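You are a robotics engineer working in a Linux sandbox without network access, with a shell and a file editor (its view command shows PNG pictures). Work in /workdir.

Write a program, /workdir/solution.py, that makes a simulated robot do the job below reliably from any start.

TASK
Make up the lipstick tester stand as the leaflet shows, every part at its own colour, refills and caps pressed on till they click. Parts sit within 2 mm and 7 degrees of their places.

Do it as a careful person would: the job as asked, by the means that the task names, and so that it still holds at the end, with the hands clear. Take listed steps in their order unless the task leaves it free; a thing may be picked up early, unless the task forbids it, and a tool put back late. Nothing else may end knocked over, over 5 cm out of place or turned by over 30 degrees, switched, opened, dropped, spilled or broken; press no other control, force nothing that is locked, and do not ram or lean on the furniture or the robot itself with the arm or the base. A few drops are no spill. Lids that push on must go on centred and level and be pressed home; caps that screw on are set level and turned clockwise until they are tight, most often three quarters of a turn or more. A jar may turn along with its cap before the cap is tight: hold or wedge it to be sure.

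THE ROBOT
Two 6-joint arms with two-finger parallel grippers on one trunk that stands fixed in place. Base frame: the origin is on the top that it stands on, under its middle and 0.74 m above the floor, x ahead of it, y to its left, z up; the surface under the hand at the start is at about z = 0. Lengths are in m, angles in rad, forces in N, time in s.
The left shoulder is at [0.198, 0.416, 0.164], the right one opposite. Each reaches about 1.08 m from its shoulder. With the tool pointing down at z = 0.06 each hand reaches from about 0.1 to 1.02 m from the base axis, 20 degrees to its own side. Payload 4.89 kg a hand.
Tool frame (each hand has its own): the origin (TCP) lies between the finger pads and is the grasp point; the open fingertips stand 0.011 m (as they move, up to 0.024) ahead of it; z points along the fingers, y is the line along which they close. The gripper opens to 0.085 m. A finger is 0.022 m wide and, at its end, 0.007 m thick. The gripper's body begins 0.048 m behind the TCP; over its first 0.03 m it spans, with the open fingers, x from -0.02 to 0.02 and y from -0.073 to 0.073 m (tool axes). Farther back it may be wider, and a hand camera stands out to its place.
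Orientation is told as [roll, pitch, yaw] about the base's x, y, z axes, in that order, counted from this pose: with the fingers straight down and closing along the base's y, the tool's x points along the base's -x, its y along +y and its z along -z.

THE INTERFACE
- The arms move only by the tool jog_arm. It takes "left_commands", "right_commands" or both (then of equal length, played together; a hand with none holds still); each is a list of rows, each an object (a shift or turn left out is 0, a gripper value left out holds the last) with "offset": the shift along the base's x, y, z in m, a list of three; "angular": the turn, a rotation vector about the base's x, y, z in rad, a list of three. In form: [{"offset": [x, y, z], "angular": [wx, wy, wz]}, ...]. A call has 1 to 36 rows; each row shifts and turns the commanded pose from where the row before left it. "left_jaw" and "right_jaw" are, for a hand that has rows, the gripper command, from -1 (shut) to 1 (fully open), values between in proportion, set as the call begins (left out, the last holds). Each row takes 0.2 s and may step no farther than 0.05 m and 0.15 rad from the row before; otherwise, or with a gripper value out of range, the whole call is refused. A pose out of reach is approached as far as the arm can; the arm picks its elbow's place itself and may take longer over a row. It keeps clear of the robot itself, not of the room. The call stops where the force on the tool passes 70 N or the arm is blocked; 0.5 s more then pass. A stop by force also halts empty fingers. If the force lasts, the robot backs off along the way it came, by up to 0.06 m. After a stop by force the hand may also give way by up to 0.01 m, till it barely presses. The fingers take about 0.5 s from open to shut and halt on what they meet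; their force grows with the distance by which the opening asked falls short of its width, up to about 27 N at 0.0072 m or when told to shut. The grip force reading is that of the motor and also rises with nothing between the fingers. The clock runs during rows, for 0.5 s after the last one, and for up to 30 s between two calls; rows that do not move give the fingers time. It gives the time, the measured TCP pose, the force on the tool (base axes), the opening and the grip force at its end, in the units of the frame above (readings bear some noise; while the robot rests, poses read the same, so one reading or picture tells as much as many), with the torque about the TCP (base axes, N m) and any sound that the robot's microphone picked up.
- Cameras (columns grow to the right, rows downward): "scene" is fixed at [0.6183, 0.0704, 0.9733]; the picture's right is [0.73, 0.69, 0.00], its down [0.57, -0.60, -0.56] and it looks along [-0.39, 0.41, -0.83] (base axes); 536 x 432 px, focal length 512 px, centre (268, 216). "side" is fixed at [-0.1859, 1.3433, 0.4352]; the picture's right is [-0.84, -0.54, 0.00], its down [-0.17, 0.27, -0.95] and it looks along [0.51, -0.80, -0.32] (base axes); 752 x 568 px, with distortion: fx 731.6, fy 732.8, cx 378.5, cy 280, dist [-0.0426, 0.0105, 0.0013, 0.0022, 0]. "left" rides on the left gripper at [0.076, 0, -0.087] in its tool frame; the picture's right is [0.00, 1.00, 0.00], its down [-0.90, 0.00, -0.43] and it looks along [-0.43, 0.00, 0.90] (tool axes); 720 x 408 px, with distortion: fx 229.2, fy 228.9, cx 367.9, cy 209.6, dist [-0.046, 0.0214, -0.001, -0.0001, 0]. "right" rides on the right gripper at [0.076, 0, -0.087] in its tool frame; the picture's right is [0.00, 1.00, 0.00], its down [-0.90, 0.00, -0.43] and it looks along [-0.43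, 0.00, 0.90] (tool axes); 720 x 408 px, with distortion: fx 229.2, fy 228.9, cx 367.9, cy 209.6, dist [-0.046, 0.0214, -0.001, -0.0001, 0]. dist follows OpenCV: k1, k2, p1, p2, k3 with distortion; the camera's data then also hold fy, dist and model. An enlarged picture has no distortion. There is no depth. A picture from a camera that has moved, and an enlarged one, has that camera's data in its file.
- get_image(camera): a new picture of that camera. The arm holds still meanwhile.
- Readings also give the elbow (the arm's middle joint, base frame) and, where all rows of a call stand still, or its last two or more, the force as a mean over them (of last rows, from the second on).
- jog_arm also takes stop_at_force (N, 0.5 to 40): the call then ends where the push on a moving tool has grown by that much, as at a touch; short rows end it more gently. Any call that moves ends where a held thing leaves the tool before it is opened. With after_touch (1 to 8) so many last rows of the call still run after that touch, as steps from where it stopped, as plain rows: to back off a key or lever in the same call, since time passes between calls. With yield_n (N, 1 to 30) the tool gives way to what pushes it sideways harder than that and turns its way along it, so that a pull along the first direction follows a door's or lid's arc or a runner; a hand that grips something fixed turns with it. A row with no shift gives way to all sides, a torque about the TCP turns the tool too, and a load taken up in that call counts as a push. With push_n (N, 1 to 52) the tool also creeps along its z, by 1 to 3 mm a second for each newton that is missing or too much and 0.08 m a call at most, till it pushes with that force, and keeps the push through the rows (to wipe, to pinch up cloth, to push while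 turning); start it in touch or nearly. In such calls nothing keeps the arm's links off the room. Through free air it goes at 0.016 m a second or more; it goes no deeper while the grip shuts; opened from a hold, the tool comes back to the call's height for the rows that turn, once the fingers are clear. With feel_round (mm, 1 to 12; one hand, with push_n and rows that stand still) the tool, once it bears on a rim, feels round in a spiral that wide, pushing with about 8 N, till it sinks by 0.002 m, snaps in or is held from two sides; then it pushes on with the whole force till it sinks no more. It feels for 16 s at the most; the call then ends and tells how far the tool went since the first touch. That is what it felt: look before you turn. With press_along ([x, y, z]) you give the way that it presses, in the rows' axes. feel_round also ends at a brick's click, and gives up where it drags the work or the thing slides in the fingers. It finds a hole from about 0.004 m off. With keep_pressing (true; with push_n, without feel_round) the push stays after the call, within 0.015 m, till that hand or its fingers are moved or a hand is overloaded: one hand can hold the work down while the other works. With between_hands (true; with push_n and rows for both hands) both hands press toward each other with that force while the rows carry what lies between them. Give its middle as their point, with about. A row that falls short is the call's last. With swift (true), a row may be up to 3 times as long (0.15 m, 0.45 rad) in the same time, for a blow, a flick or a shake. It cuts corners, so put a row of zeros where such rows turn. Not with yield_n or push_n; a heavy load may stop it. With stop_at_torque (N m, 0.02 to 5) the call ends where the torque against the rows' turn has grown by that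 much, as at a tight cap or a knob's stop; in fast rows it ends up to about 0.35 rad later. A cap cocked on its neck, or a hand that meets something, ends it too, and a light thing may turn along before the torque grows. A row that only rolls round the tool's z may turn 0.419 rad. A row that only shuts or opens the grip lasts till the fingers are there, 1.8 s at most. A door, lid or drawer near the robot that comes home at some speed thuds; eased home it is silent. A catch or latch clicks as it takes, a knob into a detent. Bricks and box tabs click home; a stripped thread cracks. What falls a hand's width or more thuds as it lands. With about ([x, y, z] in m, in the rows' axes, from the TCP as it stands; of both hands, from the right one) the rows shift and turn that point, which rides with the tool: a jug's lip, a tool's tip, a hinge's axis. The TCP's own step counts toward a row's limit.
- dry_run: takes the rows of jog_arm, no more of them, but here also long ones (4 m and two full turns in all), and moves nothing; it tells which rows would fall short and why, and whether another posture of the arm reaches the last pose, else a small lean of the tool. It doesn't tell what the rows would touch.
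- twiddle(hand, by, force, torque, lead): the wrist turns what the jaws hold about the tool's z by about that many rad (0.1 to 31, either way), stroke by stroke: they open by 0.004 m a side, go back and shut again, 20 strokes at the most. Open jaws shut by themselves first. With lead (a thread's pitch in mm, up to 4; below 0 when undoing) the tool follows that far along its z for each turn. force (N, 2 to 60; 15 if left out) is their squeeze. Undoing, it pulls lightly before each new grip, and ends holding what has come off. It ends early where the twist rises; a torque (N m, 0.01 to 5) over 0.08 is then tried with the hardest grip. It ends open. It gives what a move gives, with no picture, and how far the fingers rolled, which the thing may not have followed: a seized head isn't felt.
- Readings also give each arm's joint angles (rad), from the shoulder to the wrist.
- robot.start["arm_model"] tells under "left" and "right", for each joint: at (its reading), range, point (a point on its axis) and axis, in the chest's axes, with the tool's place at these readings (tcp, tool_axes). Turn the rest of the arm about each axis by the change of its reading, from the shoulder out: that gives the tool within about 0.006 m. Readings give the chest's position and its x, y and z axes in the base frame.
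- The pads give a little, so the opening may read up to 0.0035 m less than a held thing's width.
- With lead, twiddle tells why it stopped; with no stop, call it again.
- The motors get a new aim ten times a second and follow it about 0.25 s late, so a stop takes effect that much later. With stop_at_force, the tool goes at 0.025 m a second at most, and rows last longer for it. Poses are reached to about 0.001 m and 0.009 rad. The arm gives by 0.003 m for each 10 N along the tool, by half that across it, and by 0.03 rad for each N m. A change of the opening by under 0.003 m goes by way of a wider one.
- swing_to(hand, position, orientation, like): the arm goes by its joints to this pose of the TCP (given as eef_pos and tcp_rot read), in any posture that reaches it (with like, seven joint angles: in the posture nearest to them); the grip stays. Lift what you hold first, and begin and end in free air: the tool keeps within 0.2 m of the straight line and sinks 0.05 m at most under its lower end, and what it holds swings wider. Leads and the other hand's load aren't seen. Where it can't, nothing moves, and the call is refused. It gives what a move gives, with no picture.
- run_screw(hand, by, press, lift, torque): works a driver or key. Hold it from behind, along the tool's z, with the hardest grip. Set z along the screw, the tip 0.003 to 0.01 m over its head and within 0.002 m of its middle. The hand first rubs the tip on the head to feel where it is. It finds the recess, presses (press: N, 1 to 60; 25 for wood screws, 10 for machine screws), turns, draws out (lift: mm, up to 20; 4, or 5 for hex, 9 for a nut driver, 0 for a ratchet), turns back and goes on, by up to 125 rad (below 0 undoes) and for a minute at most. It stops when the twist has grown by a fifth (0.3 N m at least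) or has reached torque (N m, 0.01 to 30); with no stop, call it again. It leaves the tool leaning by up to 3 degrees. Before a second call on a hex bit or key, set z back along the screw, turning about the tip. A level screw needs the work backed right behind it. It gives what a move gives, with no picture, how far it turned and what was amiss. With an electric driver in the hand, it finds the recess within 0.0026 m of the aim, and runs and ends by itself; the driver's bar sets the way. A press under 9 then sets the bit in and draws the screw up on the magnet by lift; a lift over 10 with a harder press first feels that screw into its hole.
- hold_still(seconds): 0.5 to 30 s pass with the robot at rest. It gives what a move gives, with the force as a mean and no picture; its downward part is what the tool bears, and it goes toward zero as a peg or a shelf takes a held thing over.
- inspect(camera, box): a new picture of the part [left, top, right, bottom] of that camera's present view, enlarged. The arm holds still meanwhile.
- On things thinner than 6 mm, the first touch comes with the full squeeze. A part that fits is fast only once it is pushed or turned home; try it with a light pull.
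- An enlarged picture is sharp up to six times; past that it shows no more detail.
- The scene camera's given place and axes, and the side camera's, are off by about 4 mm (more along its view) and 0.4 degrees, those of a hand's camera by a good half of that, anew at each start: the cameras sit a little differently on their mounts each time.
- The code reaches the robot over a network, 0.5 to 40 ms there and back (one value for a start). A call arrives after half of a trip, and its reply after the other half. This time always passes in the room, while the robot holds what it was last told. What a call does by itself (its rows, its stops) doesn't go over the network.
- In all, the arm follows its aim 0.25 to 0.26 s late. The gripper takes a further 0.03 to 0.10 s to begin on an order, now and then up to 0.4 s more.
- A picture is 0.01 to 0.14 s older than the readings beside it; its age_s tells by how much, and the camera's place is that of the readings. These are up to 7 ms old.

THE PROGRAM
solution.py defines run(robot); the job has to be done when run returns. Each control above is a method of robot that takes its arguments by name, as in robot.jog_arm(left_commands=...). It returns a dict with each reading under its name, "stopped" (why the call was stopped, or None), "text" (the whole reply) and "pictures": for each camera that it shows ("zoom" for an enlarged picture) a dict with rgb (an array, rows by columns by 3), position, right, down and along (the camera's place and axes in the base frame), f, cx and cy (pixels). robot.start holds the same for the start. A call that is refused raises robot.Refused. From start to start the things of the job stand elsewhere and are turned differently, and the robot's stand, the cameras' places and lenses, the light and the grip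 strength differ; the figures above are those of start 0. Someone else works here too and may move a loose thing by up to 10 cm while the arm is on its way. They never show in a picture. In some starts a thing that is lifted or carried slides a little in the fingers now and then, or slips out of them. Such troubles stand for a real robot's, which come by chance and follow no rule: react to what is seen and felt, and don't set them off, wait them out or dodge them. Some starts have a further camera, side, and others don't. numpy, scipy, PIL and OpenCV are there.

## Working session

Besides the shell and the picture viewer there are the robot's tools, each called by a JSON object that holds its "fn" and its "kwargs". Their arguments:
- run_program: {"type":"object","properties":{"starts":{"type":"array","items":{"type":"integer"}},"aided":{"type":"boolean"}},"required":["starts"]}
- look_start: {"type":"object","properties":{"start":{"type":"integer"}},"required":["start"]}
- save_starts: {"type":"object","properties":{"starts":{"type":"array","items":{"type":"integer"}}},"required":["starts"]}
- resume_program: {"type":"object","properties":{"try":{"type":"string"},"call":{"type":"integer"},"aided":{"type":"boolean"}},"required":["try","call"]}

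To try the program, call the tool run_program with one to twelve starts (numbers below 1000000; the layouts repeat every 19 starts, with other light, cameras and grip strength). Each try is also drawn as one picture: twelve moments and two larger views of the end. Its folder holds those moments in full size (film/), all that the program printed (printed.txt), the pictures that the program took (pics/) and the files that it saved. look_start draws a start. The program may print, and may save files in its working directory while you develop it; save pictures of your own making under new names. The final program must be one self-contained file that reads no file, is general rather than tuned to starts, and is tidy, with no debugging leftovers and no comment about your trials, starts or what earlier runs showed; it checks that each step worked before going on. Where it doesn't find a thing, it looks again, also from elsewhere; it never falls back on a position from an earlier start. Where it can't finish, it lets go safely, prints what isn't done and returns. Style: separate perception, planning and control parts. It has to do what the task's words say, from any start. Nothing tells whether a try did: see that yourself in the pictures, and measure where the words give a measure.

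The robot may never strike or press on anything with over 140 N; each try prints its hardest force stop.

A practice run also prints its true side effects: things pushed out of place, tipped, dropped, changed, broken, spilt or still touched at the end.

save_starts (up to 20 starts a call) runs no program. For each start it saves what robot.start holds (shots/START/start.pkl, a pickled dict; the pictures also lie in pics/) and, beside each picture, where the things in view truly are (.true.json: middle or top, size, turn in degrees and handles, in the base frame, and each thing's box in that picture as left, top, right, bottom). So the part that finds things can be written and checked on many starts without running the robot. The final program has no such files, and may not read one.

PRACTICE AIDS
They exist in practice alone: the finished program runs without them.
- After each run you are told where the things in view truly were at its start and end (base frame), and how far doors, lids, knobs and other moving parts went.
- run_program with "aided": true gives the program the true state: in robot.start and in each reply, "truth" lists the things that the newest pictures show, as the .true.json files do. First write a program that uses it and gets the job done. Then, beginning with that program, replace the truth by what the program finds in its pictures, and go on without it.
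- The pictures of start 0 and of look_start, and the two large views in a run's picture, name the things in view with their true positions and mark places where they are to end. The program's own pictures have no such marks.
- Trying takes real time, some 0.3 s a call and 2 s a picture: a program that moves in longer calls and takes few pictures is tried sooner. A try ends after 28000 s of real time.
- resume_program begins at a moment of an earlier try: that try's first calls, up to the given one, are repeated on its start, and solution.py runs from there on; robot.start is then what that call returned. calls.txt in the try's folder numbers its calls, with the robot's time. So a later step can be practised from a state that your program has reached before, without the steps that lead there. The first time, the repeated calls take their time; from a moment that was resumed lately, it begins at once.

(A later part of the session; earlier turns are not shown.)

```bash
cd /workdir; cat src/e_map*
```

```text
LEVELS = np.array([0.004, 0.015, 0.026, 0.04, 0.055, 0.07, 0.085, 0.1, 0.115])
TALL_SLOPE, BOARD_AREA, WALL = 2.0, 0.035, 1.0
FIRM = 60


def disc(radius):
    return cv2.getStructuringElement(cv2.MORPH_ELLIPSE, (2 * int(round(radius / TABLE_GRID.cell)) + 1,) * 2)


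def footprint(points):
    """The cells of the table that lie under the hull of some points."""
    mask = np.zeros(TABLE_GRID.shape, np.uint8)
    cv2.fillConvexPoly(mask, np.int32(np.round(16 * cv2.convexHull(np.float32(TABLE_GRID.cells(points))))), 1, shift=4)
    return mask > 0


class Clutter:
    """How high things that are no part of the job may stand, carved out from where views show bare table."""

    def __init__(self, bases):
        self.bases = bases
        self.bare, self.sight = np.zeros((2, len(LEVELS)) + TABLE_GRID.shape, np.float32)

    def add(self, view, known):
        bare = np.uint8(view["table"] > 0.4)
        for thing in known:
            if view.faces(thing.corners):
                grown = thing.corners + 0.005 * unit(thing.corners - thing.middle)
                cv2.fillConvexPoly(bare, cv2.convexHull(np.int32(view.project(grown))), 1)
        bare = np.float32(cv2.erode(bare, np.ones((3, 3), np.uint8))) * view["open"]
        for k, level in enumerate(LEVELS):
            self.bare[k] += TABLE_GRID.warp(view, bare, level)
            self.sight[k] += TABLE_GRID.warp(view, view["open"], level)

    def maps(self, holder):
        """The heights, and the mask of free table.

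        A large patch of clutter is a leaflet's board, which leans back; all beyond the table's far edge counts as wall.
        """
        free = self.bare > np.clip(0.3 * self.sight, 0.6, 2.6)
        free[:3] &= np.logical_and.accumulate(free[3::-1])[:0:-1]
        labels, _ = ndimage.label(cv2.morphologyEx(np.uint8(free[0]), cv2.MORPH_OPEN, disc(0.012)))
        table = labels == 1 + np.bincount(labels.ravel(), minlength=2)[1:].argmax()
        within = footprint(np.array([TABLE_GRID.point(*cell) for cell in np.argwhere(table)[::7]]))
        blocked = ~free[0] & (cv2.erode(np.uint8(within), disc(0.045)) > 0)
        for base in self.bases:
            blocked &= ~footprint(base + circle(0.11))
        if holder:
            blocked &= ~footprint(carry(holder.pose, square(0.086, 0.03)))
        blocked = cv2.morphologyEx(np.uint8(blocked), cv2.MORPH_OPEN, np.ones((3, 3), np.uint8))
        inward = cv2.distanceTransform(np.uint8((blocked > 0) | ~cv2.dilate(np.uint8(table), disc(0.003)).astype(bool)), cv2.DIST_L2, 3) * TABLE_GRID.cell
        hull = np.where(free.any(0), LEVELS[free.argmax(0)], np.minimum(LEVELS[-1] + TALL_SLOPE * inward, 0.28))
        labels, _ = ndimage.label(blocked)
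        board = (blocked > 0) & (np.bincount(labels.ravel())[labels] * TABLE_GRID.cell ** 2 > BOARD_AREA)
        front = ndimage.grey_closing(np.where(board.any(1), board.argmax(1), board.shape[1]), 41)
        behind = (np.arange(board.shape[1]) - front[:, None]) * TABLE_GRID.cell
        hull = np.where(board & (behind > -0.007), np.minimum(hull, 0.015 + TALL_SLOPE * behind), hull)
        walls = np.arange(TABLE_GRID.shape[1]) > np.percentile(np.nonzero(table)[1], 99.9) + 0.02 / TABLE_GRID.cell
        return cv2.dilate(np.float32(hull * blocked + WALL * walls), disc(0.003)), table


@dataclass
class Scene:
    """All that is known of the table: the stand with the parts seated in it, the loose parts and the clutter."""
    stand: Thing
    colours: list
    clutter: np.ndarray
    table: np.ndarray
    rack: Thing = None
    holder: Thing = None
    loose: dict = field(default_factory=dict)
    seated: set = field(default_factory=set)
    rejected: list = field(default_factory=list)
    searched: list = field(default_factory=list)

    def seat(self, kind, colour):
        """A part as it stands when it is home."""
        x, y = (0, SLOT_Y) if kind == "sign" else (slot_x(self.colours.index(colour)), WELL_Y)
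        return Thing(kind, colour, self.stand.pose @ frame((x, y, SEAT[kind])))

    def fixtures(self):
        return [self.stand] + [self.seat(*key) for key in sorted(self.seated)]

    def supports(self):
        return [thing for thing in (self.stand, self.rack) if thing]

    def over_seat(self, part):
        """Whether a part stands in its seat, home or not."""
        offset = origin(part.pose) - origin(self.seat(*part.key).pose)
        return norm(offset[:2]) < 0.003 and offset[2] < MOUTH[part.kind] - SEAT[part.kind] - 0.004 and part.tilt < 0.1

    def topmost(self):
        """The seated parts that have no other seated on them."""
        above = {"case": "refill", "refill": "cap"}
        return [(kind, colour) for kind, colour in sorted(self.seated) if (above.get(kind), colour) not in self.seated]

    def note(self, parts):
        """Takes in loose parts that new views show; what was taken for clutter in their places is dropped."""
        for part in parts:
            if part.key not in self.loose and self.clutter is not None:
                self.clutter[cv2.dilate(np.uint8(footprint(part.corners)), disc(0.012)) > 0] = 0
            self.loose[part.key] = part
            if part.kind == "sign" and abs(origin(part.pose)[2] - SIGN_FOOT) < 0.002 and part.tilt < 0.1:
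                self.holder = Thing("holder", "", shifted(part.pose, -SIGN_FOOT * Z))

    def things(self, but=None):
        """All known things but one part, and but the refill that this part would cover."""
        covered = ("refill", but[1]) if but and but[0] == "cap" else None
        things = self.fixtures() + list(self.loose.values()) + [self.rack, self.holder]
        return [thing for thing in things if thing and thing.key not in (but, covered)]

    def relief(self, but=None):
        """The height of what stands on each cell of the table."""
        heights = self.clutter.copy()
        for thing in self.things(but):
            for solid in SHAPES[thing.kind]:
                points = carry(thing.pose, solid.points)
                under = footprint(points)
                heights[under] = np.maximum(heights[under], points[:, 2].max())
        return heights


def survey_scene(views, stand, colours, bases):
    """Builds the scene from views of the whole table."""
    rack, sign = find_rack(views), find_sign(views)
    scene = Scene(stand, colours, None, None, rack)
    scene.note(find_parts(views, scene) + [sign] * bool(sign))
    clutter = Clutter([base * (1, 1, 0) for base in bases])
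    for view in views:
        clutter.add(view, [thing for thing in scene.things() if thing.kind not in ("sign", "holder")])
    scene.clutter, scene.table = clutter.maps(scene.holder)
    return scene


def leads(key, views, scene):
    """Places worth a close look for a missing part: spare spots of its colour, and new things on the bare table."""
    known, clutter = scene.things(key), Clutter([])
    for view in views:
        clutter.add(view, known)
    bare = cv2.erode(np.uint8(scene.table & (scene.clutter == 0)), disc(0.006)) > 0
    covered = bare & (clutter.sight[0] > 1.5) & (clutter.bare[0] < 0.25 * clutter.sight[0])
    _, _, stats, middles = cv2.connectedComponentsWithStats(cv2.morphologyEx(np.uint8(covered), cv2.MORPH_OPEN, disc(0.003)))
    found = [(TABLE_GRID.point(*middle[::-1]), min(area / 40, 1)) for middle, area in zip(middles[1:], stats[1:, 4])]
    for point, near in spare_spots(views, key[1], known) if key[1] else ():
        old = scene.clutter[footprint(point + circle(0.012, 8))].any()
        found.append((point * (1, 1, 0), 0.1 if old else 0.5 + 0.15 * len(near)))
    last, spots = scene.loose.get(key), []
    for point, _ in sorted(found, key=lambda lead: (norm(lead[0] - last.middle) if last else 0) - lead[1]):
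        if all(norm(point - origin(spot.pose)) > 0.03 for spot in spots + scene.searched):
            spots.append(Thing("spot", "", frame(point)))
    return spots


def locate_stand(views, scene):
    """The stand wherever it may be in these views, or None."""
    stand = find_stand(views, scene.colours)[0]
    if stand:
        others = replace(scene, stand=stand).fixtures()[1:]
        stand = fit_edges(stand, best_views(views, stand.middle, 3) or views, "xyw", others, (0.005, 0.003, 0.0015))
    return stand if stand and stand.score > 0.35 else None


def hiding(scene, thing):
    """The known things that may hide some of this one."""
    return [other for other in scene.things() if other.key != thing.key and norm(other.middle - thing.middle) < 0.16]


def see_loose(part, view, scene):
    """A loose part as one close view shows it; None if it is no longer there."""
    free = posture(part)
    rough = fit_shape(part, [view], free.replace("z", "").replace("t", ""))
    seen = max((fit_edges(start, [view], free, hiding(scene, part)) for start in (part, rough)), key=lambda fit: fit.score)
    if "z" in free:
        seen = settled(seen, view.eye, scene.supports())
        seen = fit_edges(seen, [view], posture(seen).replace("z", ""), hiding(scene, part), (0.001, 0.0007))
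    return seen if seen.score > 0.25 and Window(view, seen).likeness(seen, False) > 0.35 else None


def fit_in_hand(part, view, moves, stiffness, reaches=(0.002, 0.0012, 0.0007)):
    """Fits a part between the pads, and scores it by the edges that a slide would shift."""
    part = fit_edges(part, [view], moves, (), reaches, stiffness)
    edges = Edges(part, view, 0.0012)
    telling = 0.05 + (edges.ways @ axes(part.pose).T @ view.tool[:3, 1]) ** 2
    found = np.minimum(2.5 * edges.weights, edges.trust) * np.exp(-(edges.errors(part.pose) / 3.5) ** 2)
    return replace(part, score=float(telling @ found / (telling @ edges.trust + 1)))


def see_gripped(part, view):
    """A part that the fingers have just closed on, and that still rests on its surface; None if it is not there."""
    closing = view.tool[:3, 1]
    moves = 0.001 * np.array([np.r_[closing, 0 * X], np.r_[unit(np.cross(closing, Z)), 0 * X], np.r_[Z, 0 * X]])
    fits = [fit_in_hand(replace(part, pose=nudged(part, far * moves[1])), view, moves, (10, 1, FIRM)) for far in (0, -2.5, 2.5, -5, 5, -8, 8)]
    seen = max(fits, key=lambda fit: fit.score - 20 * norm(fit.middle - part.middle))
    return seen if seen.score > 0.5 else see_held(replace(seen, score=1.0), view)


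def see_held(part, view):
    """A part in the fingers: it is where it was gripped, unless the view shows clearly that it slid or swung."""
    closing = view.tool[:3, 1]
    axis = max(part.pose[:3, 2], -view.tool[:3, 2], key=lambda way: abs(way @ closing) < 0.85)
    pivot, lever = np.cross(closing, part.middle - origin(view.tool)), norm(origin(part.pose) - origin(view.tool))
    moves = 0.001 * np.array([np.r_[closing, 0 * X], np.r_[axis, 0 * X], np.r_[np.cross(closing, axis), 0 * X], np.r_[pivot, closing] / lever])
    firm = fit_in_hand(part, view, moves, (10, FIRM, FIRM, FIRM), (0.001, 0.0007))
    if firm.score > max(part.score - 0.08, 0.6):
        return firm

    def best(start, move, offsets, stiffness):
        starts = (replace(start, pose=nudged(start, far * move)) for far in offsets)
        return max((fit_in_hand(start, view, moves, stiffness) for start in starts), key=lambda fit: fit.score)
    swings, loose = 3 * np.arange(-int(75 * lever), int(75 * lever) + 1), (10, 0.5, FIRM, 0.5)
    slid = best(part, moves[1], (0, -3, -6, -9, -13), (10, 0, FIRM, FIRM))
    swung = max(best(part, moves[3], swings, loose), best(slid, moves[3], swings, loose), key=lambda fit: fit.score)
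    swung = best(swung, moves[1], (0, -3, 3, -6), loose)
    anyhow = best(fit_shape(part, [view], moves), moves[2], (0, -2, 2), (10, 1, 1, 1))
    seen = max(zip((firm, slid, swung, anyhow), (0, 0.08, 0.15, 0.22)), key=lambda fit: fit[0].score - fit[1])[0]
    return seen if seen.score > 0.3 else None


def see_stand(view, scene, held=None):
    """The stand as one close view shows it: the known one if the view shows too little of it, None if it has moved."""
    others = scene.fixtures()[1:] + [held] * bool(held)

    def shown(points):
        hidden = np.any([view.behind_hand(points)] + [other.hides(view.eye, points, 0.002) for other in others], 0)
        return points[~hidden & (abs(view.project(points) - view.size / 2) < view.size / 2 - 3).all(1)]
    stand = fit_edges(scene.stand, [view], "xyw", others, (0.003, 0.0015, 0.0008))
    marks = [shown(carry(stand.pose, square(0.008, 0.004, slot_x(k), SWATCH_Y) + STAND_TOP * Z)) for k in range(4)]
    coloured = np.concatenate([view.sample(colour, points) for colour, points in zip(scene.colours, marks)])
    if len(coloured) > 2 and coloured.mean() < 0.3:
        return None
    return stand if len(coloured) > 5 and stand.score > 0.6 else scene.stand


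def see_seated(key, views, scene):
    """A part as it stands in its seat, home or higher; None if the views do not show it there."""
    seat = scene.seat(*key)
    others = [other for other in scene.fixtures() if other.key != key and other.key != ("refill", seat.colour)]
    for some in [views] + [[view] for view in views if len(views) > 1]:
        fits = [fit_edges(replace(seat, pose=shifted(seat.pose, up * Z)), some, "xyz", others, stiffness=(20, 20, 0))
                for up in (0, 0.004, 0.008, 0.012)]
        best = max(fits, key=lambda fit: fit.score - 10 * norm(fit.middle - seat.middle))
        if best.score > (0.5 if some is views else 0.58):
            return best
    return None


def is_home(part, scene):
    return bool(part) and abs(part.middle - scene.seat(*part.key).middle).max() < 0.003
```

```bash
cd /workdir; cat src/f_plan*
```

```text
# ======================================================================================
# Planning
# ======================================================================================

GRIP_FROM = {"case": 0.018, "refill": 0.0235, "cap": 0.018, "sign": 0.074}
LYING_HEIGHT = {"case": 0.011, "refill": 0.0105, "cap": 0.0105}
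LIKE_TURNS = {"case": 4, "refill": 24, "cap": 24, "sign": 2}
WIDE, AJAR = 0.018, 0.009
HOVER, SAFE_HEIGHT = 0.06, 0.115
MARGINS = (0.0, 0.003, 0.006, 0.009, 0.015, 0.024)
FINGER_COST = np.array([np.inf, 8, 3, 1.2, 0.5, 0.1, 0])
BODY_COST = np.array([np.inf, 20, 8, 3, 1.5, 0.4, 0])
SET_DOWN_COST, LAY_DOWN_COST = 5.0, 15.0


@functools.lru_cache(maxsize=64)
def hand_skin(opening):
    """Points on the fingers, and on the rest of the hand."""
    solids = hand_solids(opening)
    return (np.concatenate([s.skin(0.005) for s in solids if s.high > -0.025]),
            np.concatenate([s.skin(0.011) for s in solids if s.high <= -0.025]))


@dataclass(eq=False)
class Hold:
    """A way to hold a part: the tool's pose in its frame, and the opening on the way there."""
    pose: np.ndarray
    width: float
    opening: float
    doubt: float
    turns: int
    lean: float
    bite: float
    fits: bool


def make_hold(part, lean, bite=0.009, start=None, play=WIDE, askew=False):
    """The tool leans about its closing line; the pads begin at a height on the part and bite so far past its axis."""
    kind, rotation = part.kind, turn(np.radians(lean) * Y) @ DOWN
    height = (start or GRIP_FROM[kind]) + bite * abs(rotation[2, 2]) + PAD_HALF_WIDTH * abs(rotation[0, 2])
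    pose = frame(height * Z + (bite - tip_reach(WIDTH[kind])) * rotation[:, 2], rotation)
    shallow = max(0.009 - bite - 0.008 * abs(rotation[2, 2]) * (abs(lean) > 42), 0)
    edge_on = kind == "sign" and lean > -5
    doubt = 200 * shallow + 20 * (0.009 - bite) + 200 * (WIDE - play) + 3 * askew + bool(start) + 2 * edge_on
    return Hold(pose, WIDTH[kind], WIDTH[kind] * (1.4 if askew else 1) + play, doubt, 24 if askew else LIKE_TURNS[kind], lean, bite,
                not start and not askew and -30 <= lean <= 76)


def usual_holds(part):
    leans = (0, 10, -10, 20, -20, 30, -30, 40) + (() if part.kind == "sign" else (50, 60, 68, 75, -45, -55))
    bites = (0.009,) if part.tilt < 0.3 else (0.009, 0.006, 0.004, 0.0025, 0.001)
    return [make_hold(part, lean, bite) for lean in leans for bite in bites]


def awkward_holds(part):
    """Holds for a part that is hard to get at; most are only good for moving it to a better place."""
    if part.kind == "sign":
        return []
    if part.tilt < 0.3:
        return [make_hold(part, lean, bite, None, play, askew) for lean in (-45, -30, -15, 0, 15, 30, 40, 50, 60)
                for play in (WIDE, AJAR) for bite, askew in ((0.009, False), (0.005, False), (0.001, False), (0.009, True), (-0.004, False))
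                if part.kind == "case" or (bite > 0.002 and not askew)]
    if part.tilt > np.pi - 0.3:
        return [make_hold(part, side * lean, bite, start, play) for side in (1, -1) for lean in (120, 132, 144, 162, 180)
                for bite in (0.009, 0.004, 0.001) for start in (0.002, 0.008) for play in (WIDE, AJAR)]
    return [make_hold(part, side * lean, bite, start, play) for side in (1, -1) for lean in range(28, 156, 8)
            for bite in (0.008, 0.004, 0.001, -0.001) for start in (None, 0.016, 0.010, 0.004) for play in (WIDE, AJAR)]


def endwise_holds(part):
    """Holds by the two ends, for a part that lies along something; a refill's bullet is touched only as a last resort."""
    length = HEIGHT[part.kind]
    return [Hold(frame(length / 2 * Z + (bite - tip_reach(length)) * X + aside * Y, np.array([side * Y, side * Z, X]).T),
                 length, length + play, 2 + 200 * (WIDE - play) + 20 * (part.kind == "refill"), 24, 0, bite, False)
            for side in (1, -1) for aside in (0, 0.007, -0.007) for bite in (0.006, 0.002) for play in (WIDE, AJAR)]


def span(part, tool):
    """How far apart a part keeps the fingers."""
    return (HEIGHT if abs(part.pose[:3, 2] @ tool[:3, 1]) > 0.85 else WIDTH)[part.kind]


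def fills(opening, part, tool):
    return max(span(part, tool) - 0.0055, 0.0015) < opening < span(part, tool) + 0.011


def ways_to_hold(part):
    """Families of holds, the better ones first, each with the part as the closing fingers will turn it."""
    yield part, usual_holds(part)
    yield part, awkward_holds(part)
    if part.kind != "sign" and abs(part.pose[2, 2]) < 0.6:
        yield replace(part), endwise_holds(part)
    if part.kind != "sign" and abs(part.pose[2, 2]) < 0.2:
        for skew in np.radians([20, -20, 40, -40]):
            play = AJAR + (2 * PAD_HALF_WIDTH * abs(np.sin(skew)) + WIDTH[part.kind]) / np.cos(skew) - WIDTH[part.kind]
            holds = [make_hold(part, side * lean, bite, HEIGHT[part.kind] / 2 - PAD_HALF_WIDTH + 0.003 * (part.kind == "refill"), play)
                     for side in (1, -1) for lean in range(28, 156, 8) for bite in (0.005, 0.001)]
            yield replace(part, pose=nudged(part, np.r_[0 * X, skew * Z])), [replace(hold, doubt=3 + 5 * abs(skew)) for hold in holds]


def like_poses(part, count):
    """The poses that differ from a part's own by equal turns about its axis."""
    return part.pose @ standing(np.zeros(3), np.arange(count) * 2 * np.pi / count)


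def backed(poses, distance):
    return poses @ frame(-distance * Z)


def rise(part):
    """How far a part has to go straight up to come free."""
    return 0.012 if part.corners[:, 2].min() < 0.003 else 0.03


def clamped(part, tool, opening):
    """A part as the closing fingers leave it: midway between them and square to their pads, or a case by two corners."""
    inside = np.linalg.inv(tool) @ part.pose
    if span(part, tool) > WIDTH[part.kind]:
        return replace(part, pose=shifted(part.pose, tool[:3, 1] * ((origin(tool) - part.middle) @ tool[:3, 1])))
    axis = unit(inside[:3, 2] * (1, 0, 1))
    squared = frame(carry(inside, HEIGHT[part.kind] / 2 * Z[None])[0] * (1, 0, 1) - HEIGHT[part.kind] / 2 * axis,
                    np.stack([np.cross(Y, axis), Y, axis], -1))
    askew = part.kind == "case" and part.tilt < 0.3 and opening > WIDTH["case"] + 0.005
    return replace(part, pose=tool @ squared @ standing(np.zeros(3), askew * np.pi / 4))


def nearest_like(goal, pose):
    """Of the poses that look the same as a goal, the one nearest to this pose."""
    spin = bearing((axes(goal.pose).T @ axes(pose))[:, 1]) - np.pi / 2
    spin -= wrap(spin, 2 * np.pi / LIKE_TURNS[goal.kind]) * (goal.kind in ("case", "sign"))
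    return goal.pose @ standing(np.zeros(3), spin)


def load_points(part, tool):
    """Points on a held part, in the tool's frame."""
    return carry(np.linalg.inv(tool), part.skin(0.008))


def survey_pose(base, reach, azimuth, height):
    """The tool pointing down, with the wide side of the picture along the arm."""
    return pointing_down(base * (1, 1, 0) + reach * heading(azimuth) + height * Z, azimuth - np.pi / 2)


def next_part(scene, base, setbacks):
    """The part to do next: of the first unfinished step, the one with the fewest setbacks and the nearest seat.

    A cap that will stand in the shoulder's way goes last in its step.
    """
    def rank(key):
        reach = norm((scene.seat(*key).middle - base)[:2])
        return setbacks[key] // 3, key[0] == "cap" and reach < 0.21, reach
    return next((min(set(step) - scene.seated, key=rank) for step in STEPS if not scene.seated.issuperset(step)), None)


class Planner:
    """Chooses grasps, places and routes that keep clear of the robot's body and of what stands on the table."""

    def __init__(self, arm, others, scene, part_key=None):
        self.arm, self.others, self.scene = arm, others, scene
        self.heights, self.rests = scene.relief(part_key), {}
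        self.grown = np.array([cv2.dilate(self.heights, disc(margin)) for margin in MARGINS + (0.045,)])
        points = np.concatenate([thing.skin(0.015) for thing in scene.things(part_key) if thing.kind != "stand"] + [np.zeros((0, 3))])
        self.tall = points[(points[:, 2] > 0.07) & (norm(points - arm.base) < 0.3)]
        self.bounds = TABLE_GRID.low + TABLE_GRID.cell * np.percentile(np.argwhere(scene.table)[:, ::-1], (0.1, 99.9), 0)

    def room(self, points, layers=slice(len(MARGINS))):
        """How many of the margins all points (in the last but one axis) keep."""
        cells = np.clip(np.int32(TABLE_GRID.cells(points) + 0.5), 0, np.array(TABLE_GRID.shape[::-1]) - 1)
        return (points[..., 2] > self.grown[layers][:, cells[..., 1], cells[..., 0]] + 0.0012).all(-1).sum(0)

    def shoulder_cost(self, q, points):
        gap = self.arm.shoulder_gap(q, points)
        return np.where(gap > 0.002, 5 * ramp(gap, 0.022, 0.002), np.inf)

    def elbow_cost(self, q):
        """The camera does not see what stands on the floor behind the arm, so the elbow should stay near the table."""
        ends = np.stack(self.arm.capsules(q)[5][:2], -2)[..., :2]
        return 14 * ramp(abs(ends - np.clip(ends, *self.bounds)).sum(-1).max(-1), 0.2, 0.28) ** 2

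    def cost(self, poses, opening, load=None):
        """What each tool pose costs for being near to things; infinite where it is not allowed."""
        fingers, body = hand_skin(round(opening, 3))
        cost = np.full(len(poses), np.inf)
        outposts = np.concatenate([square(PAD_HALF_WIDTH, opening / 2 + out) + (tip_reach(opening) - back) * Z
                                   for out, back in ((0, 0), (0.008, 0), (0.015, 0.01), (0.03, 0.036))])
        index = np.flatnonzero(self.room(carry(poses, outposts), slice(1)))
        if len(index) > 600:
            cost[index] = np.concatenate([self.cost(poses[some], opening, load) for some in np.array_split(index, len(index) // 300)])
            return cost
        q = self.arm.joints(poses[index])
        gap = self.arm.clearance(np.nan_to_num(q, nan=9.0), opening, self.others)
        index, q, gap = (a[gap > 0.003] for a in (index, q, gap))
        wrist = np.concatenate([np.linspace(a, b, 5, axis=-2) - r * Z for a, b, r in self.arm.capsules(q)[6:9]], -2)
        cost[index] = (2 * ramp(gap, 0.025, 0.007) + 8 * ramp(gap, 0.007, 0.003) + self.shoulder_cost(q, self.tall) + self.elbow_cost(q)
                       + np.where(self.room(wrist, slice(-1, None)), 0, np.inf) + BODY_COST[self.room(carry(poses[index], body))])
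        if load is not None:
            cost[index] += self.shoulder_cost(q, carry(poses[index], load))
            fingers = np.concatenate([fingers, load])
        cost[index] += FINGER_COST[self.room(carry(poses[index], fingers))]
        return cost

    def worst(self, stages):
        """The greatest cost of each candidate over several stages, each given as poses and opening."""
        cost = np.zeros(len(stages[0][0]))
        for poses, opening in stages:
            good = np.isfinite(cost)
            cost[good] = np.maximum(cost[good], self.cost(poses[good], opening))
        return cost

    def sight(self, poses, thing):
        """For each tool pose, the share of a thing's upper half that the camera sees past the other things."""
        points = np.linspace(thing.middle, thing.ends[1], 3)
        lines = np.linspace(points, carry(poses, CAMERA_EYE[None]), 90, axis=-2)
        return self.room(lines[..., 5:, :], slice(1)).mean(-1)

    def effort(self, poses, q):
        """A small cost for leaning the tool and for moving the joints far."""
        lean = np.arccos(np.clip(-poses[:, 2, 2], -1, 1))
        return lean + 0.5 * ramp(-poses[:, 2, 0], 0, 1) + 0.15 * np.nan_to_num(abs(self.arm.joints(poses) - q).max(-1))

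    def picks(self, part, holds, q):
        """For each hold that can be had: its cost, the best tool pose for it, and the hold; the cheapest first."""
        found = []
        for width, opening, turns in sorted({(hold.width, hold.opening, hold.turns) for hold in holds}):
            group = [hold for hold in holds if (hold.width, hold.opening, hold.turns) == (width, opening, turns)]
            poses = (like_poses(part, turns) @ np.array([hold.pose for hold in group])[:, None]).reshape(-1, 4, 4)
            cost = self.worst([(poses, opening), (poses, width), (shifted(poses, rise(part) * Z), width)]
                              + [(backed(poses, HOVER * share), opening) for share in (0.3, 0.6, 1)]) + self.effort(poses, q)
            good = np.isfinite(cost)
            cost[good] += 1.5 * (1 - self.sight(poses[good], part))
            found += [(costs.min() + hold.doubt, options[costs.argmin()], hold) for hold, costs, options
                      in zip(group, cost.reshape(-1, turns), poses.reshape(-1, turns, 4, 4)) if np.isfinite(costs.min())]
        return sorted(found, key=lambda pick: pick[0])

    def lowering(self, part, goals, hold, lift, q):
        """The cost of lowering a held part to each of these goals, letting go and rising again."""
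        poses, opening = goals @ hold, span(part, part.pose @ hold) + AJAR
        return self.worst([(shifted(poses, lift * share * Z), opening) for share in (0, 0.3, 0.6, 1)]) + self.effort(poses, q)

    def fitting(self, part, hold, q):
        """The cost of pressing a held part home, and the best pose of the part for that."""
        goals = like_poses(self.scene.seat(*part.key), LIKE_TURNS[part.kind])
        cost = self.lowering(part, goals, hold, SAFE_HEIGHT - SEAT[part.kind], q)
        marks = carry(np.linalg.inv(shifted(goals @ hold, 0.03 * Z)), swatch_middles(self.scene.stand.pose)).reshape(-1, 3)
        hidden = np.any([solid.hides(CAMERA_EYE, marks, 0.005) for solid in hand_solids(WIDTH[part.kind])[1:]], 0)
        cost += 0.3 * hidden.reshape(-1, 4).sum(1) + 2 * ramp(hold[2, 2], -0.6, -0.25)
        cost += self.shoulder_cost(np.nan_to_num(self.arm.joints(goals @ hold)), self.scene.seat(*part.key).skin(0.015))
        return cost.min(), goals[cost.argmin()]

    def pressing(self, part, q):
        """The best way to grip a part that stands in its seat, in the form that transfer gives."""
        picks = self.picks(part, [make_hold(part, lean, play=AJAR) for lean in (0, 15, -15, 30, -30, 45)], q)
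        return (*picks[0][1:], True) if picks else None

    def free_spots(self, near, count=5):
        """Places on the table with room all round, within easy reach, the nearest first."""
        room = cv2.distanceTransform(np.uint8(self.scene.table & (self.heights == 0)), cv2.DIST_L2, 5) * TABLE_GRID.cell
        cells = np.argwhere(room[::4, ::4] > 0.03) * 4
        points = np.c_[TABLE_GRID.low + TABLE_GRID.cell * cells[:, ::-1], np.zeros(len(cells))]
        reach = norm((points - self.arm.base)[:, :2])
        cost = norm(points - near) + 12 * np.maximum(0.08 - room[tuple(cells.T)], 0) + 5 * np.maximum(abs(reach - 0.36) - 0.1, 0)
        spots = []
        for point in points[np.argsort(cost)[:800]]:
            if len(spots) < count and all(norm(point - spot) > 0.05 for spot in spots):
                spots.append(point)
        return spots

    def resting_poses(self, part, q):
        """Poses for a part on free spots: upright, lying and on its head, each with the cost of going on from there."""
        if part.key not in self.rests:
            spots = standing(np.reshape(self.free_spots(part.middle * (1, 1, 0)), (-1, 1, 3)), np.radians(np.arange(0, 360, 15))).reshape(-1, 4, 4)
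            level = frame(LYING_HEIGHT[part.kind] * Z - HEIGHT[part.kind] / 2 * X, turn(np.pi / 2 * Y))
            lying = (spots[:, None] @ level @ standing(np.zeros(3), np.arange(4) * np.pi / 2)).reshape(-1, 4, 4)
            hold = make_hold(part, 56, 0.0025)
            onward = self.worst([(backed(lying @ hold.pose, far), hold.opening) for far in (0, HOVER)]) + self.effort(lying @ hold.pose, q)
            self.rests[part.key] = (np.concatenate([spots, lying, spots @ frame(HEIGHT[part.kind] * Z, DOWN)]),
                                    np.r_[np.zeros(len(spots)), LAY_DOWN_COST + onward.reshape(-1, 4).min(1).repeat(4), np.full(len(spots), 3 * LAY_DOWN_COST)])
        return self.rests[part.key]

    def setting_down(self, part, hold, q):
        """The cost of putting a held part on a free spot, and its pose there."""
        goals, onward = self.resting_poses(part, q)
        cost = self.lowering(part, goals, hold, 0.04, q) + onward
        return (cost.min(), goals[cost.argmin()]) if len(goals) else (np.inf, None)

    def transfer(self, part, q, reluctance=0.0, homeward=True):
        """The best way to take a part: its cost, then the tool's pose, the hold and whether it can go home in that hold."""
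        least, best, detour = np.inf, None, None
        for turned, holds in ways_to_hold(part):
            picks = self.picks(turned, holds, q) if least > SET_DOWN_COST + 3 + LAY_DOWN_COST * (turned is not part) else []
            for cost, pose, hold in picks:
                if homeward and hold.fits and cost < least:
                    cost += self.fitting(part, hold.pose, self.arm.joints(pose))[0]
                    if cost < least:
                        least, best = cost, (pose, hold, True)
            if part.kind == "sign" or least < SET_DOWN_COST + 2:
                continue
            upright = replace(part, pose=np.eye(4))
            detour = detour or SET_DOWN_COST + reluctance + min(20, *(self.fitting(part, hold.pose, q)[0] for hold in usual_holds(upright)))
            for cost, pose, hold in sorted({(pick[2].lean, pick[2].bite > 0.005): pick for pick in picks[::-1]}.values(), key=lambda pick: pick[0]):
                if cost + detour < least:
                    cost += detour + self.setting_down(part, hold.pose, self.arm.joints(pose))[0]
                    if cost < least:
                        least, best = cost, (pose, hold, False)
        return least, best

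    def blocker(self, part, q):
        """The loose neighbour that is most in the way of taking a part, if it could be taken without such neighbours."""
        near = [other for other in self.scene.loose.values()
                if other.key != part.key and other.kind != "sign" and norm(other.middle - part.middle) < 0.12]
        cleared = replace(self.scene, loose={key: other for key, other in self.scene.loose.items() if other not in near})
        plan = near and Planner(self.arm, self.others, cleared, part.key).transfer(part, q)[1]
        if not plan:
            return None
        hand = carry(plan[0], np.concatenate(hand_skin(round(plan[1].opening, 3))))
        return min(near, key=lambda other: segment_distance(hand, *other.ends).min())

    def climbs(self, pose, height, opening, load):
        """The best way from a pose up to where the hand and its load pass over everything, and its cost."""
        points = np.concatenate(hand_skin(round(opening, 3)) + (() if load is None else (load,)))
        up = max(0.0, height - carry(pose, points)[:, 2].min())
        out = unit((origin(pose) - self.arm.base) * (1, 1, 0))
        ways = [between(pose, shifted(pose, up * Z + far * out), 8) for far in (0, 0.03, 0.06, 0.1, 0.15, -0.04, -0.08)]
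        ways += [between(pose, backed(pose, far), 8) for far in (0.06, 0.12) if far * -pose[2, 2] >= up]
        costs = self.cost(np.concatenate(ways), opening, load).reshape(len(ways), 8)
        stuck = np.logical_and.accumulate(np.isinf(costs), 1) & (np.arange(8) < 5) & np.isfinite(self.arm.joints(np.array(ways))).all(-1)
        costs = np.where(stuck, 100, costs)[:, 1:].mean(1) + 2 * norm(origin(np.array(ways)[:, -1]) - origin(pose))
        return ways[costs.argmin()], costs.min()

    def route(self, start, goal, opening, load=None):
        """Legs of tool poses from start to goal: straight if it is near, else up, across by the joints and down."""
        direct = between(start, goal, 8)
        if norm(origin(goal) - origin(start)) < 0.07 and norm(rotvec(axes(goal) @ axes(start).T)) < 0.5:
            if np.isfinite(self.cost(direct[1:], opening, load)).all():
                return [direct]
        best = (np.inf, None)
        for height in (SAFE_HEIGHT + 0.015, 0.18, 0.24, 0.30):
            (up, first), (down, last) = (self.climbs(pose, height, opening, load) for pose in (start, goal))
            if not np.isfinite(first + last):
                continue
            ends = self.arm.joints(np.array([up[-1], down[-1]]))
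            for stops in self.detours(ends, height):
                across = self.arm.links(np.concatenate([np.linspace(a, b, int(abs(b - a).max() / 0.05) + 2)[1:]
                                                        for a, b in zip(stops, stops[1:])]))["pose"]
                cost = self.cost(across, opening, load).max() + 0.3 * len(stops) + 5 * height
                best = min(best, (cost, [up, across, between(down[-1], goal, 8)]), key=lambda b: b[0])
                if best[0] < 3.5:
                    return best[1]
        return best[1]

    def detours(self, ends, height):
        """Joint postures to pass through: none, then ones with the tool upright at an easy reach."""
        yield ends
        for reach in (0.32, 0.42):
            easy = self.arm.joints(pointing_down(self.arm.base * (1, 1, 0) + reach * X + (height + 0.07) * Z, 0.0))
            first, last = (np.r_[end[0], easy[1:5], end[5]] for end in ends)
            yield ends[0], (first + last) / 2, ends[1]
            yield ends[0], first, last, ends[1]

    def viewpoints(self, thing, opening, q, count, height, load=None):
        """Tool poses from which the camera looks down on a thing from different sides."""
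        point = thing.middle
        yaws, aside = (a.ravel() for a in np.meshgrid(np.radians(np.arange(0, 360, 20)), (0.0, 0.06, 0.12, 0.18)))
        out = unit((point - self.arm.base) * (1, 1, 0))
        poses = pointing_down(point * (1, 1, 0) + height * Z + aside[:, None] * out + 0.02 * heading(yaws), yaws)
        eyes = carry(poses, CAMERA_EYE[None])[:, 0]
        toward_fingers = -dot(poses[:, :3, 0], unit(point - eyes))
        cost = (self.cost(poses, opening, load) + self.effort(poses, q) + 10 * aside
                + 12 * ramp(toward_fingers, 0.45, 0.65) + 5 * (1 - self.sight(poses, thing)))
        chosen = []
        while len(chosen) < count and np.isfinite(cost.min()):
            chosen.append(poses[cost.argmin()])
            cost = cost + 6 * ramp(norm(eyes - eyes[cost.argmin()]), 0.15, 0.0)
        return chosen
```

```bash
cd /workdir; cat src/g_hand*
```

```text
# ======================================================================================
# Control
# ======================================================================================

FAST, GENTLE, SLOW, CREEP = 0.045, 0.02, 0.005, 0.001
PARKED = np.array([0.5, 0.0, 1.05, 2.62, np.pi / 2])


class Trouble(Exception):
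    """A step did not go as planned; the robot has to look again."""


class Hand:
    """One arm with its gripper and its camera."""

    def __init__(self, robot, name):
        self.robot, self.name, self.arm = robot, name, Arm(name, robot.start)
        self.reply, self.clicked = robot.start, False
        self.aim = self.pose
        self.camera = Camera(robot.start["pictures"][name], self.pose)

    @property
    def pose(self):
        return frame(self.reply[self.name + "_eef_pos"], Rotation.from_euler("xyz", self.reply[self.name + "_tcp_rot"]).as_matrix() @ DOWN)

    @property
    def q(self):
        return np.array(self.reply[self.name + "_joint angles"])[Arm.JOINTS]

    @property
    def opening(self):
        return self.reply[self.name + "_gripper_width"]

    @property
    def force(self):
        return np.array(self.reply[self.name + "_force"])

    def play(self, rows, **options):
        """Runs rows of jog_arm; tells whether they ran to their end."""
        for first in range(0, len(rows), 36):
            self.reply = self.robot.jog_arm(**{self.name + "_commands": rows[first:first + 36]}, **options)
            self.clicked |= any(sound in str(self.reply.get("heard")) for sound in ("snap", "click"))
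            if self.reply["stopped"] or any("out of reach" in key for key in self.reply):
                self.aim = self.pose
                return False
        return True

    def rows_along(self, path, step):
        """Rows of even length that lead from the present aim through the poses of a path."""
        poses = np.concatenate([self.aim[None], path])
        shifts, turns = np.diff(origin(poses), axis=0), rotvec(axes(poses[1:]) @ np.swapaxes(axes(poses[:-1]), 1, 2))
        done = np.r_[0, np.cumsum(np.maximum(norm(shifts) / step, norm(turns) / min(0.14, 0.03 + 4 * step)) + 1e-9)]
        at = np.interp(np.linspace(0, done[-1], int(done[-1]) + 2), done, np.arange(len(poses)))
        leg = np.minimum(at.astype(int), len(path) - 1)
        share = (at - leg)[:, None]
        places, rotations = origin(poses[leg]) + share * shifts[leg], turn(share * turns[leg]) @ axes(poses[leg])
        self.aim = path[-1]
        return [{"offset": shift.tolist(), "angular": spin.tolist()}
                for shift, spin in zip(np.diff(places, axis=0), rotvec(rotations[1:] @ np.swapaxes(rotations[:-1], 1, 2)))]

    def travel(self, legs):
        """Moves through free air, gently on the legs up and down and fast across; tells whether it arrived."""
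        rows = []
        for k, leg in enumerate(legs):
            rows += self.rows_along(leg, FAST if k == 1 else GENTLE) + [{}]
        if self.play(rows) and norm(origin(self.pose) - origin(legs[-1][-1])) < 0.012:
            return True
        self.aim = self.pose
        return False

    def swing(self, *goals):
        """Moves through free air by the joints."""
        stops = self.arm.joints(np.array([self.aim, *goals]))
        path = self.arm.links(np.concatenate([np.linspace(a, b, 30)[1:] for a, b in zip(stops, stops[1:])]))["pose"]
        return self.play(self.rows_along(path, FAST) + [{}])

    def shift_to(self, goal, step, **options):
        """Moves straight to a pose, and learns from where the tool ends how it follows its aim."""
        arrived = self.play(self.rows_along(goal[None], step), **options)
        if arrived and step <= SLOW and norm(origin(self.pose) - origin(goal)) < 0.003:
            self.aim = frame(origin(goal) + 0.3 * (origin(self.pose) - origin(goal)), axes(self.pose))
        return arrived

    def feel_round(self):
        """With the held part bearing on a rim, feels round for the hole."""
        self.play([{}] * 3, push_n=8, feel_round=5, press_along=[0, 0, -1])
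        self.aim = self.pose

    def set_opening(self, opening):
        self.play([{}, {}], **{self.name + "_jaw": float(np.clip(2 * opening / FULL_OPENING - 1, -1, 1))})

    def view(self, points=None):
        """A new picture: the whole one, or enlarged round some points of the room."""
        if points is None:
            picture = self.robot.get_image(camera=self.name)["pictures"][self.name]
        else:
            picture = self.robot.inspect(camera=self.name, box=self.box_round(points))["pictures"]["zoom"]
        return View(picture, self.pose, self.opening, self.camera, self.arm.capsules(self.q)[:5])

    def box_round(self, points):
        picture = self.robot.start["pictures"][self.name]
        size = np.array(picture["rgb"].shape[1::-1])
        inside = carry(np.linalg.inv(self.pose), points) - CAMERA_EYE
        seen = inside @ self.camera.mount
        pixels = picture["f"] * seen[:, :2] / np.maximum(seen[:, 2:], 0.02) + (picture["cx"], picture["cy"])
        low, high = np.clip(pixels.min(0) - 14, 0, size), np.clip(pixels.max(0) + 14, 0, size)
        half = size / 2 * np.clip(((high - low) / size).max(), 0.33, 0.95)
        middle = np.clip((low + high) / 2, half, size - half)
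        return [int(v) for v in np.r_[middle - half, middle + half]]
```

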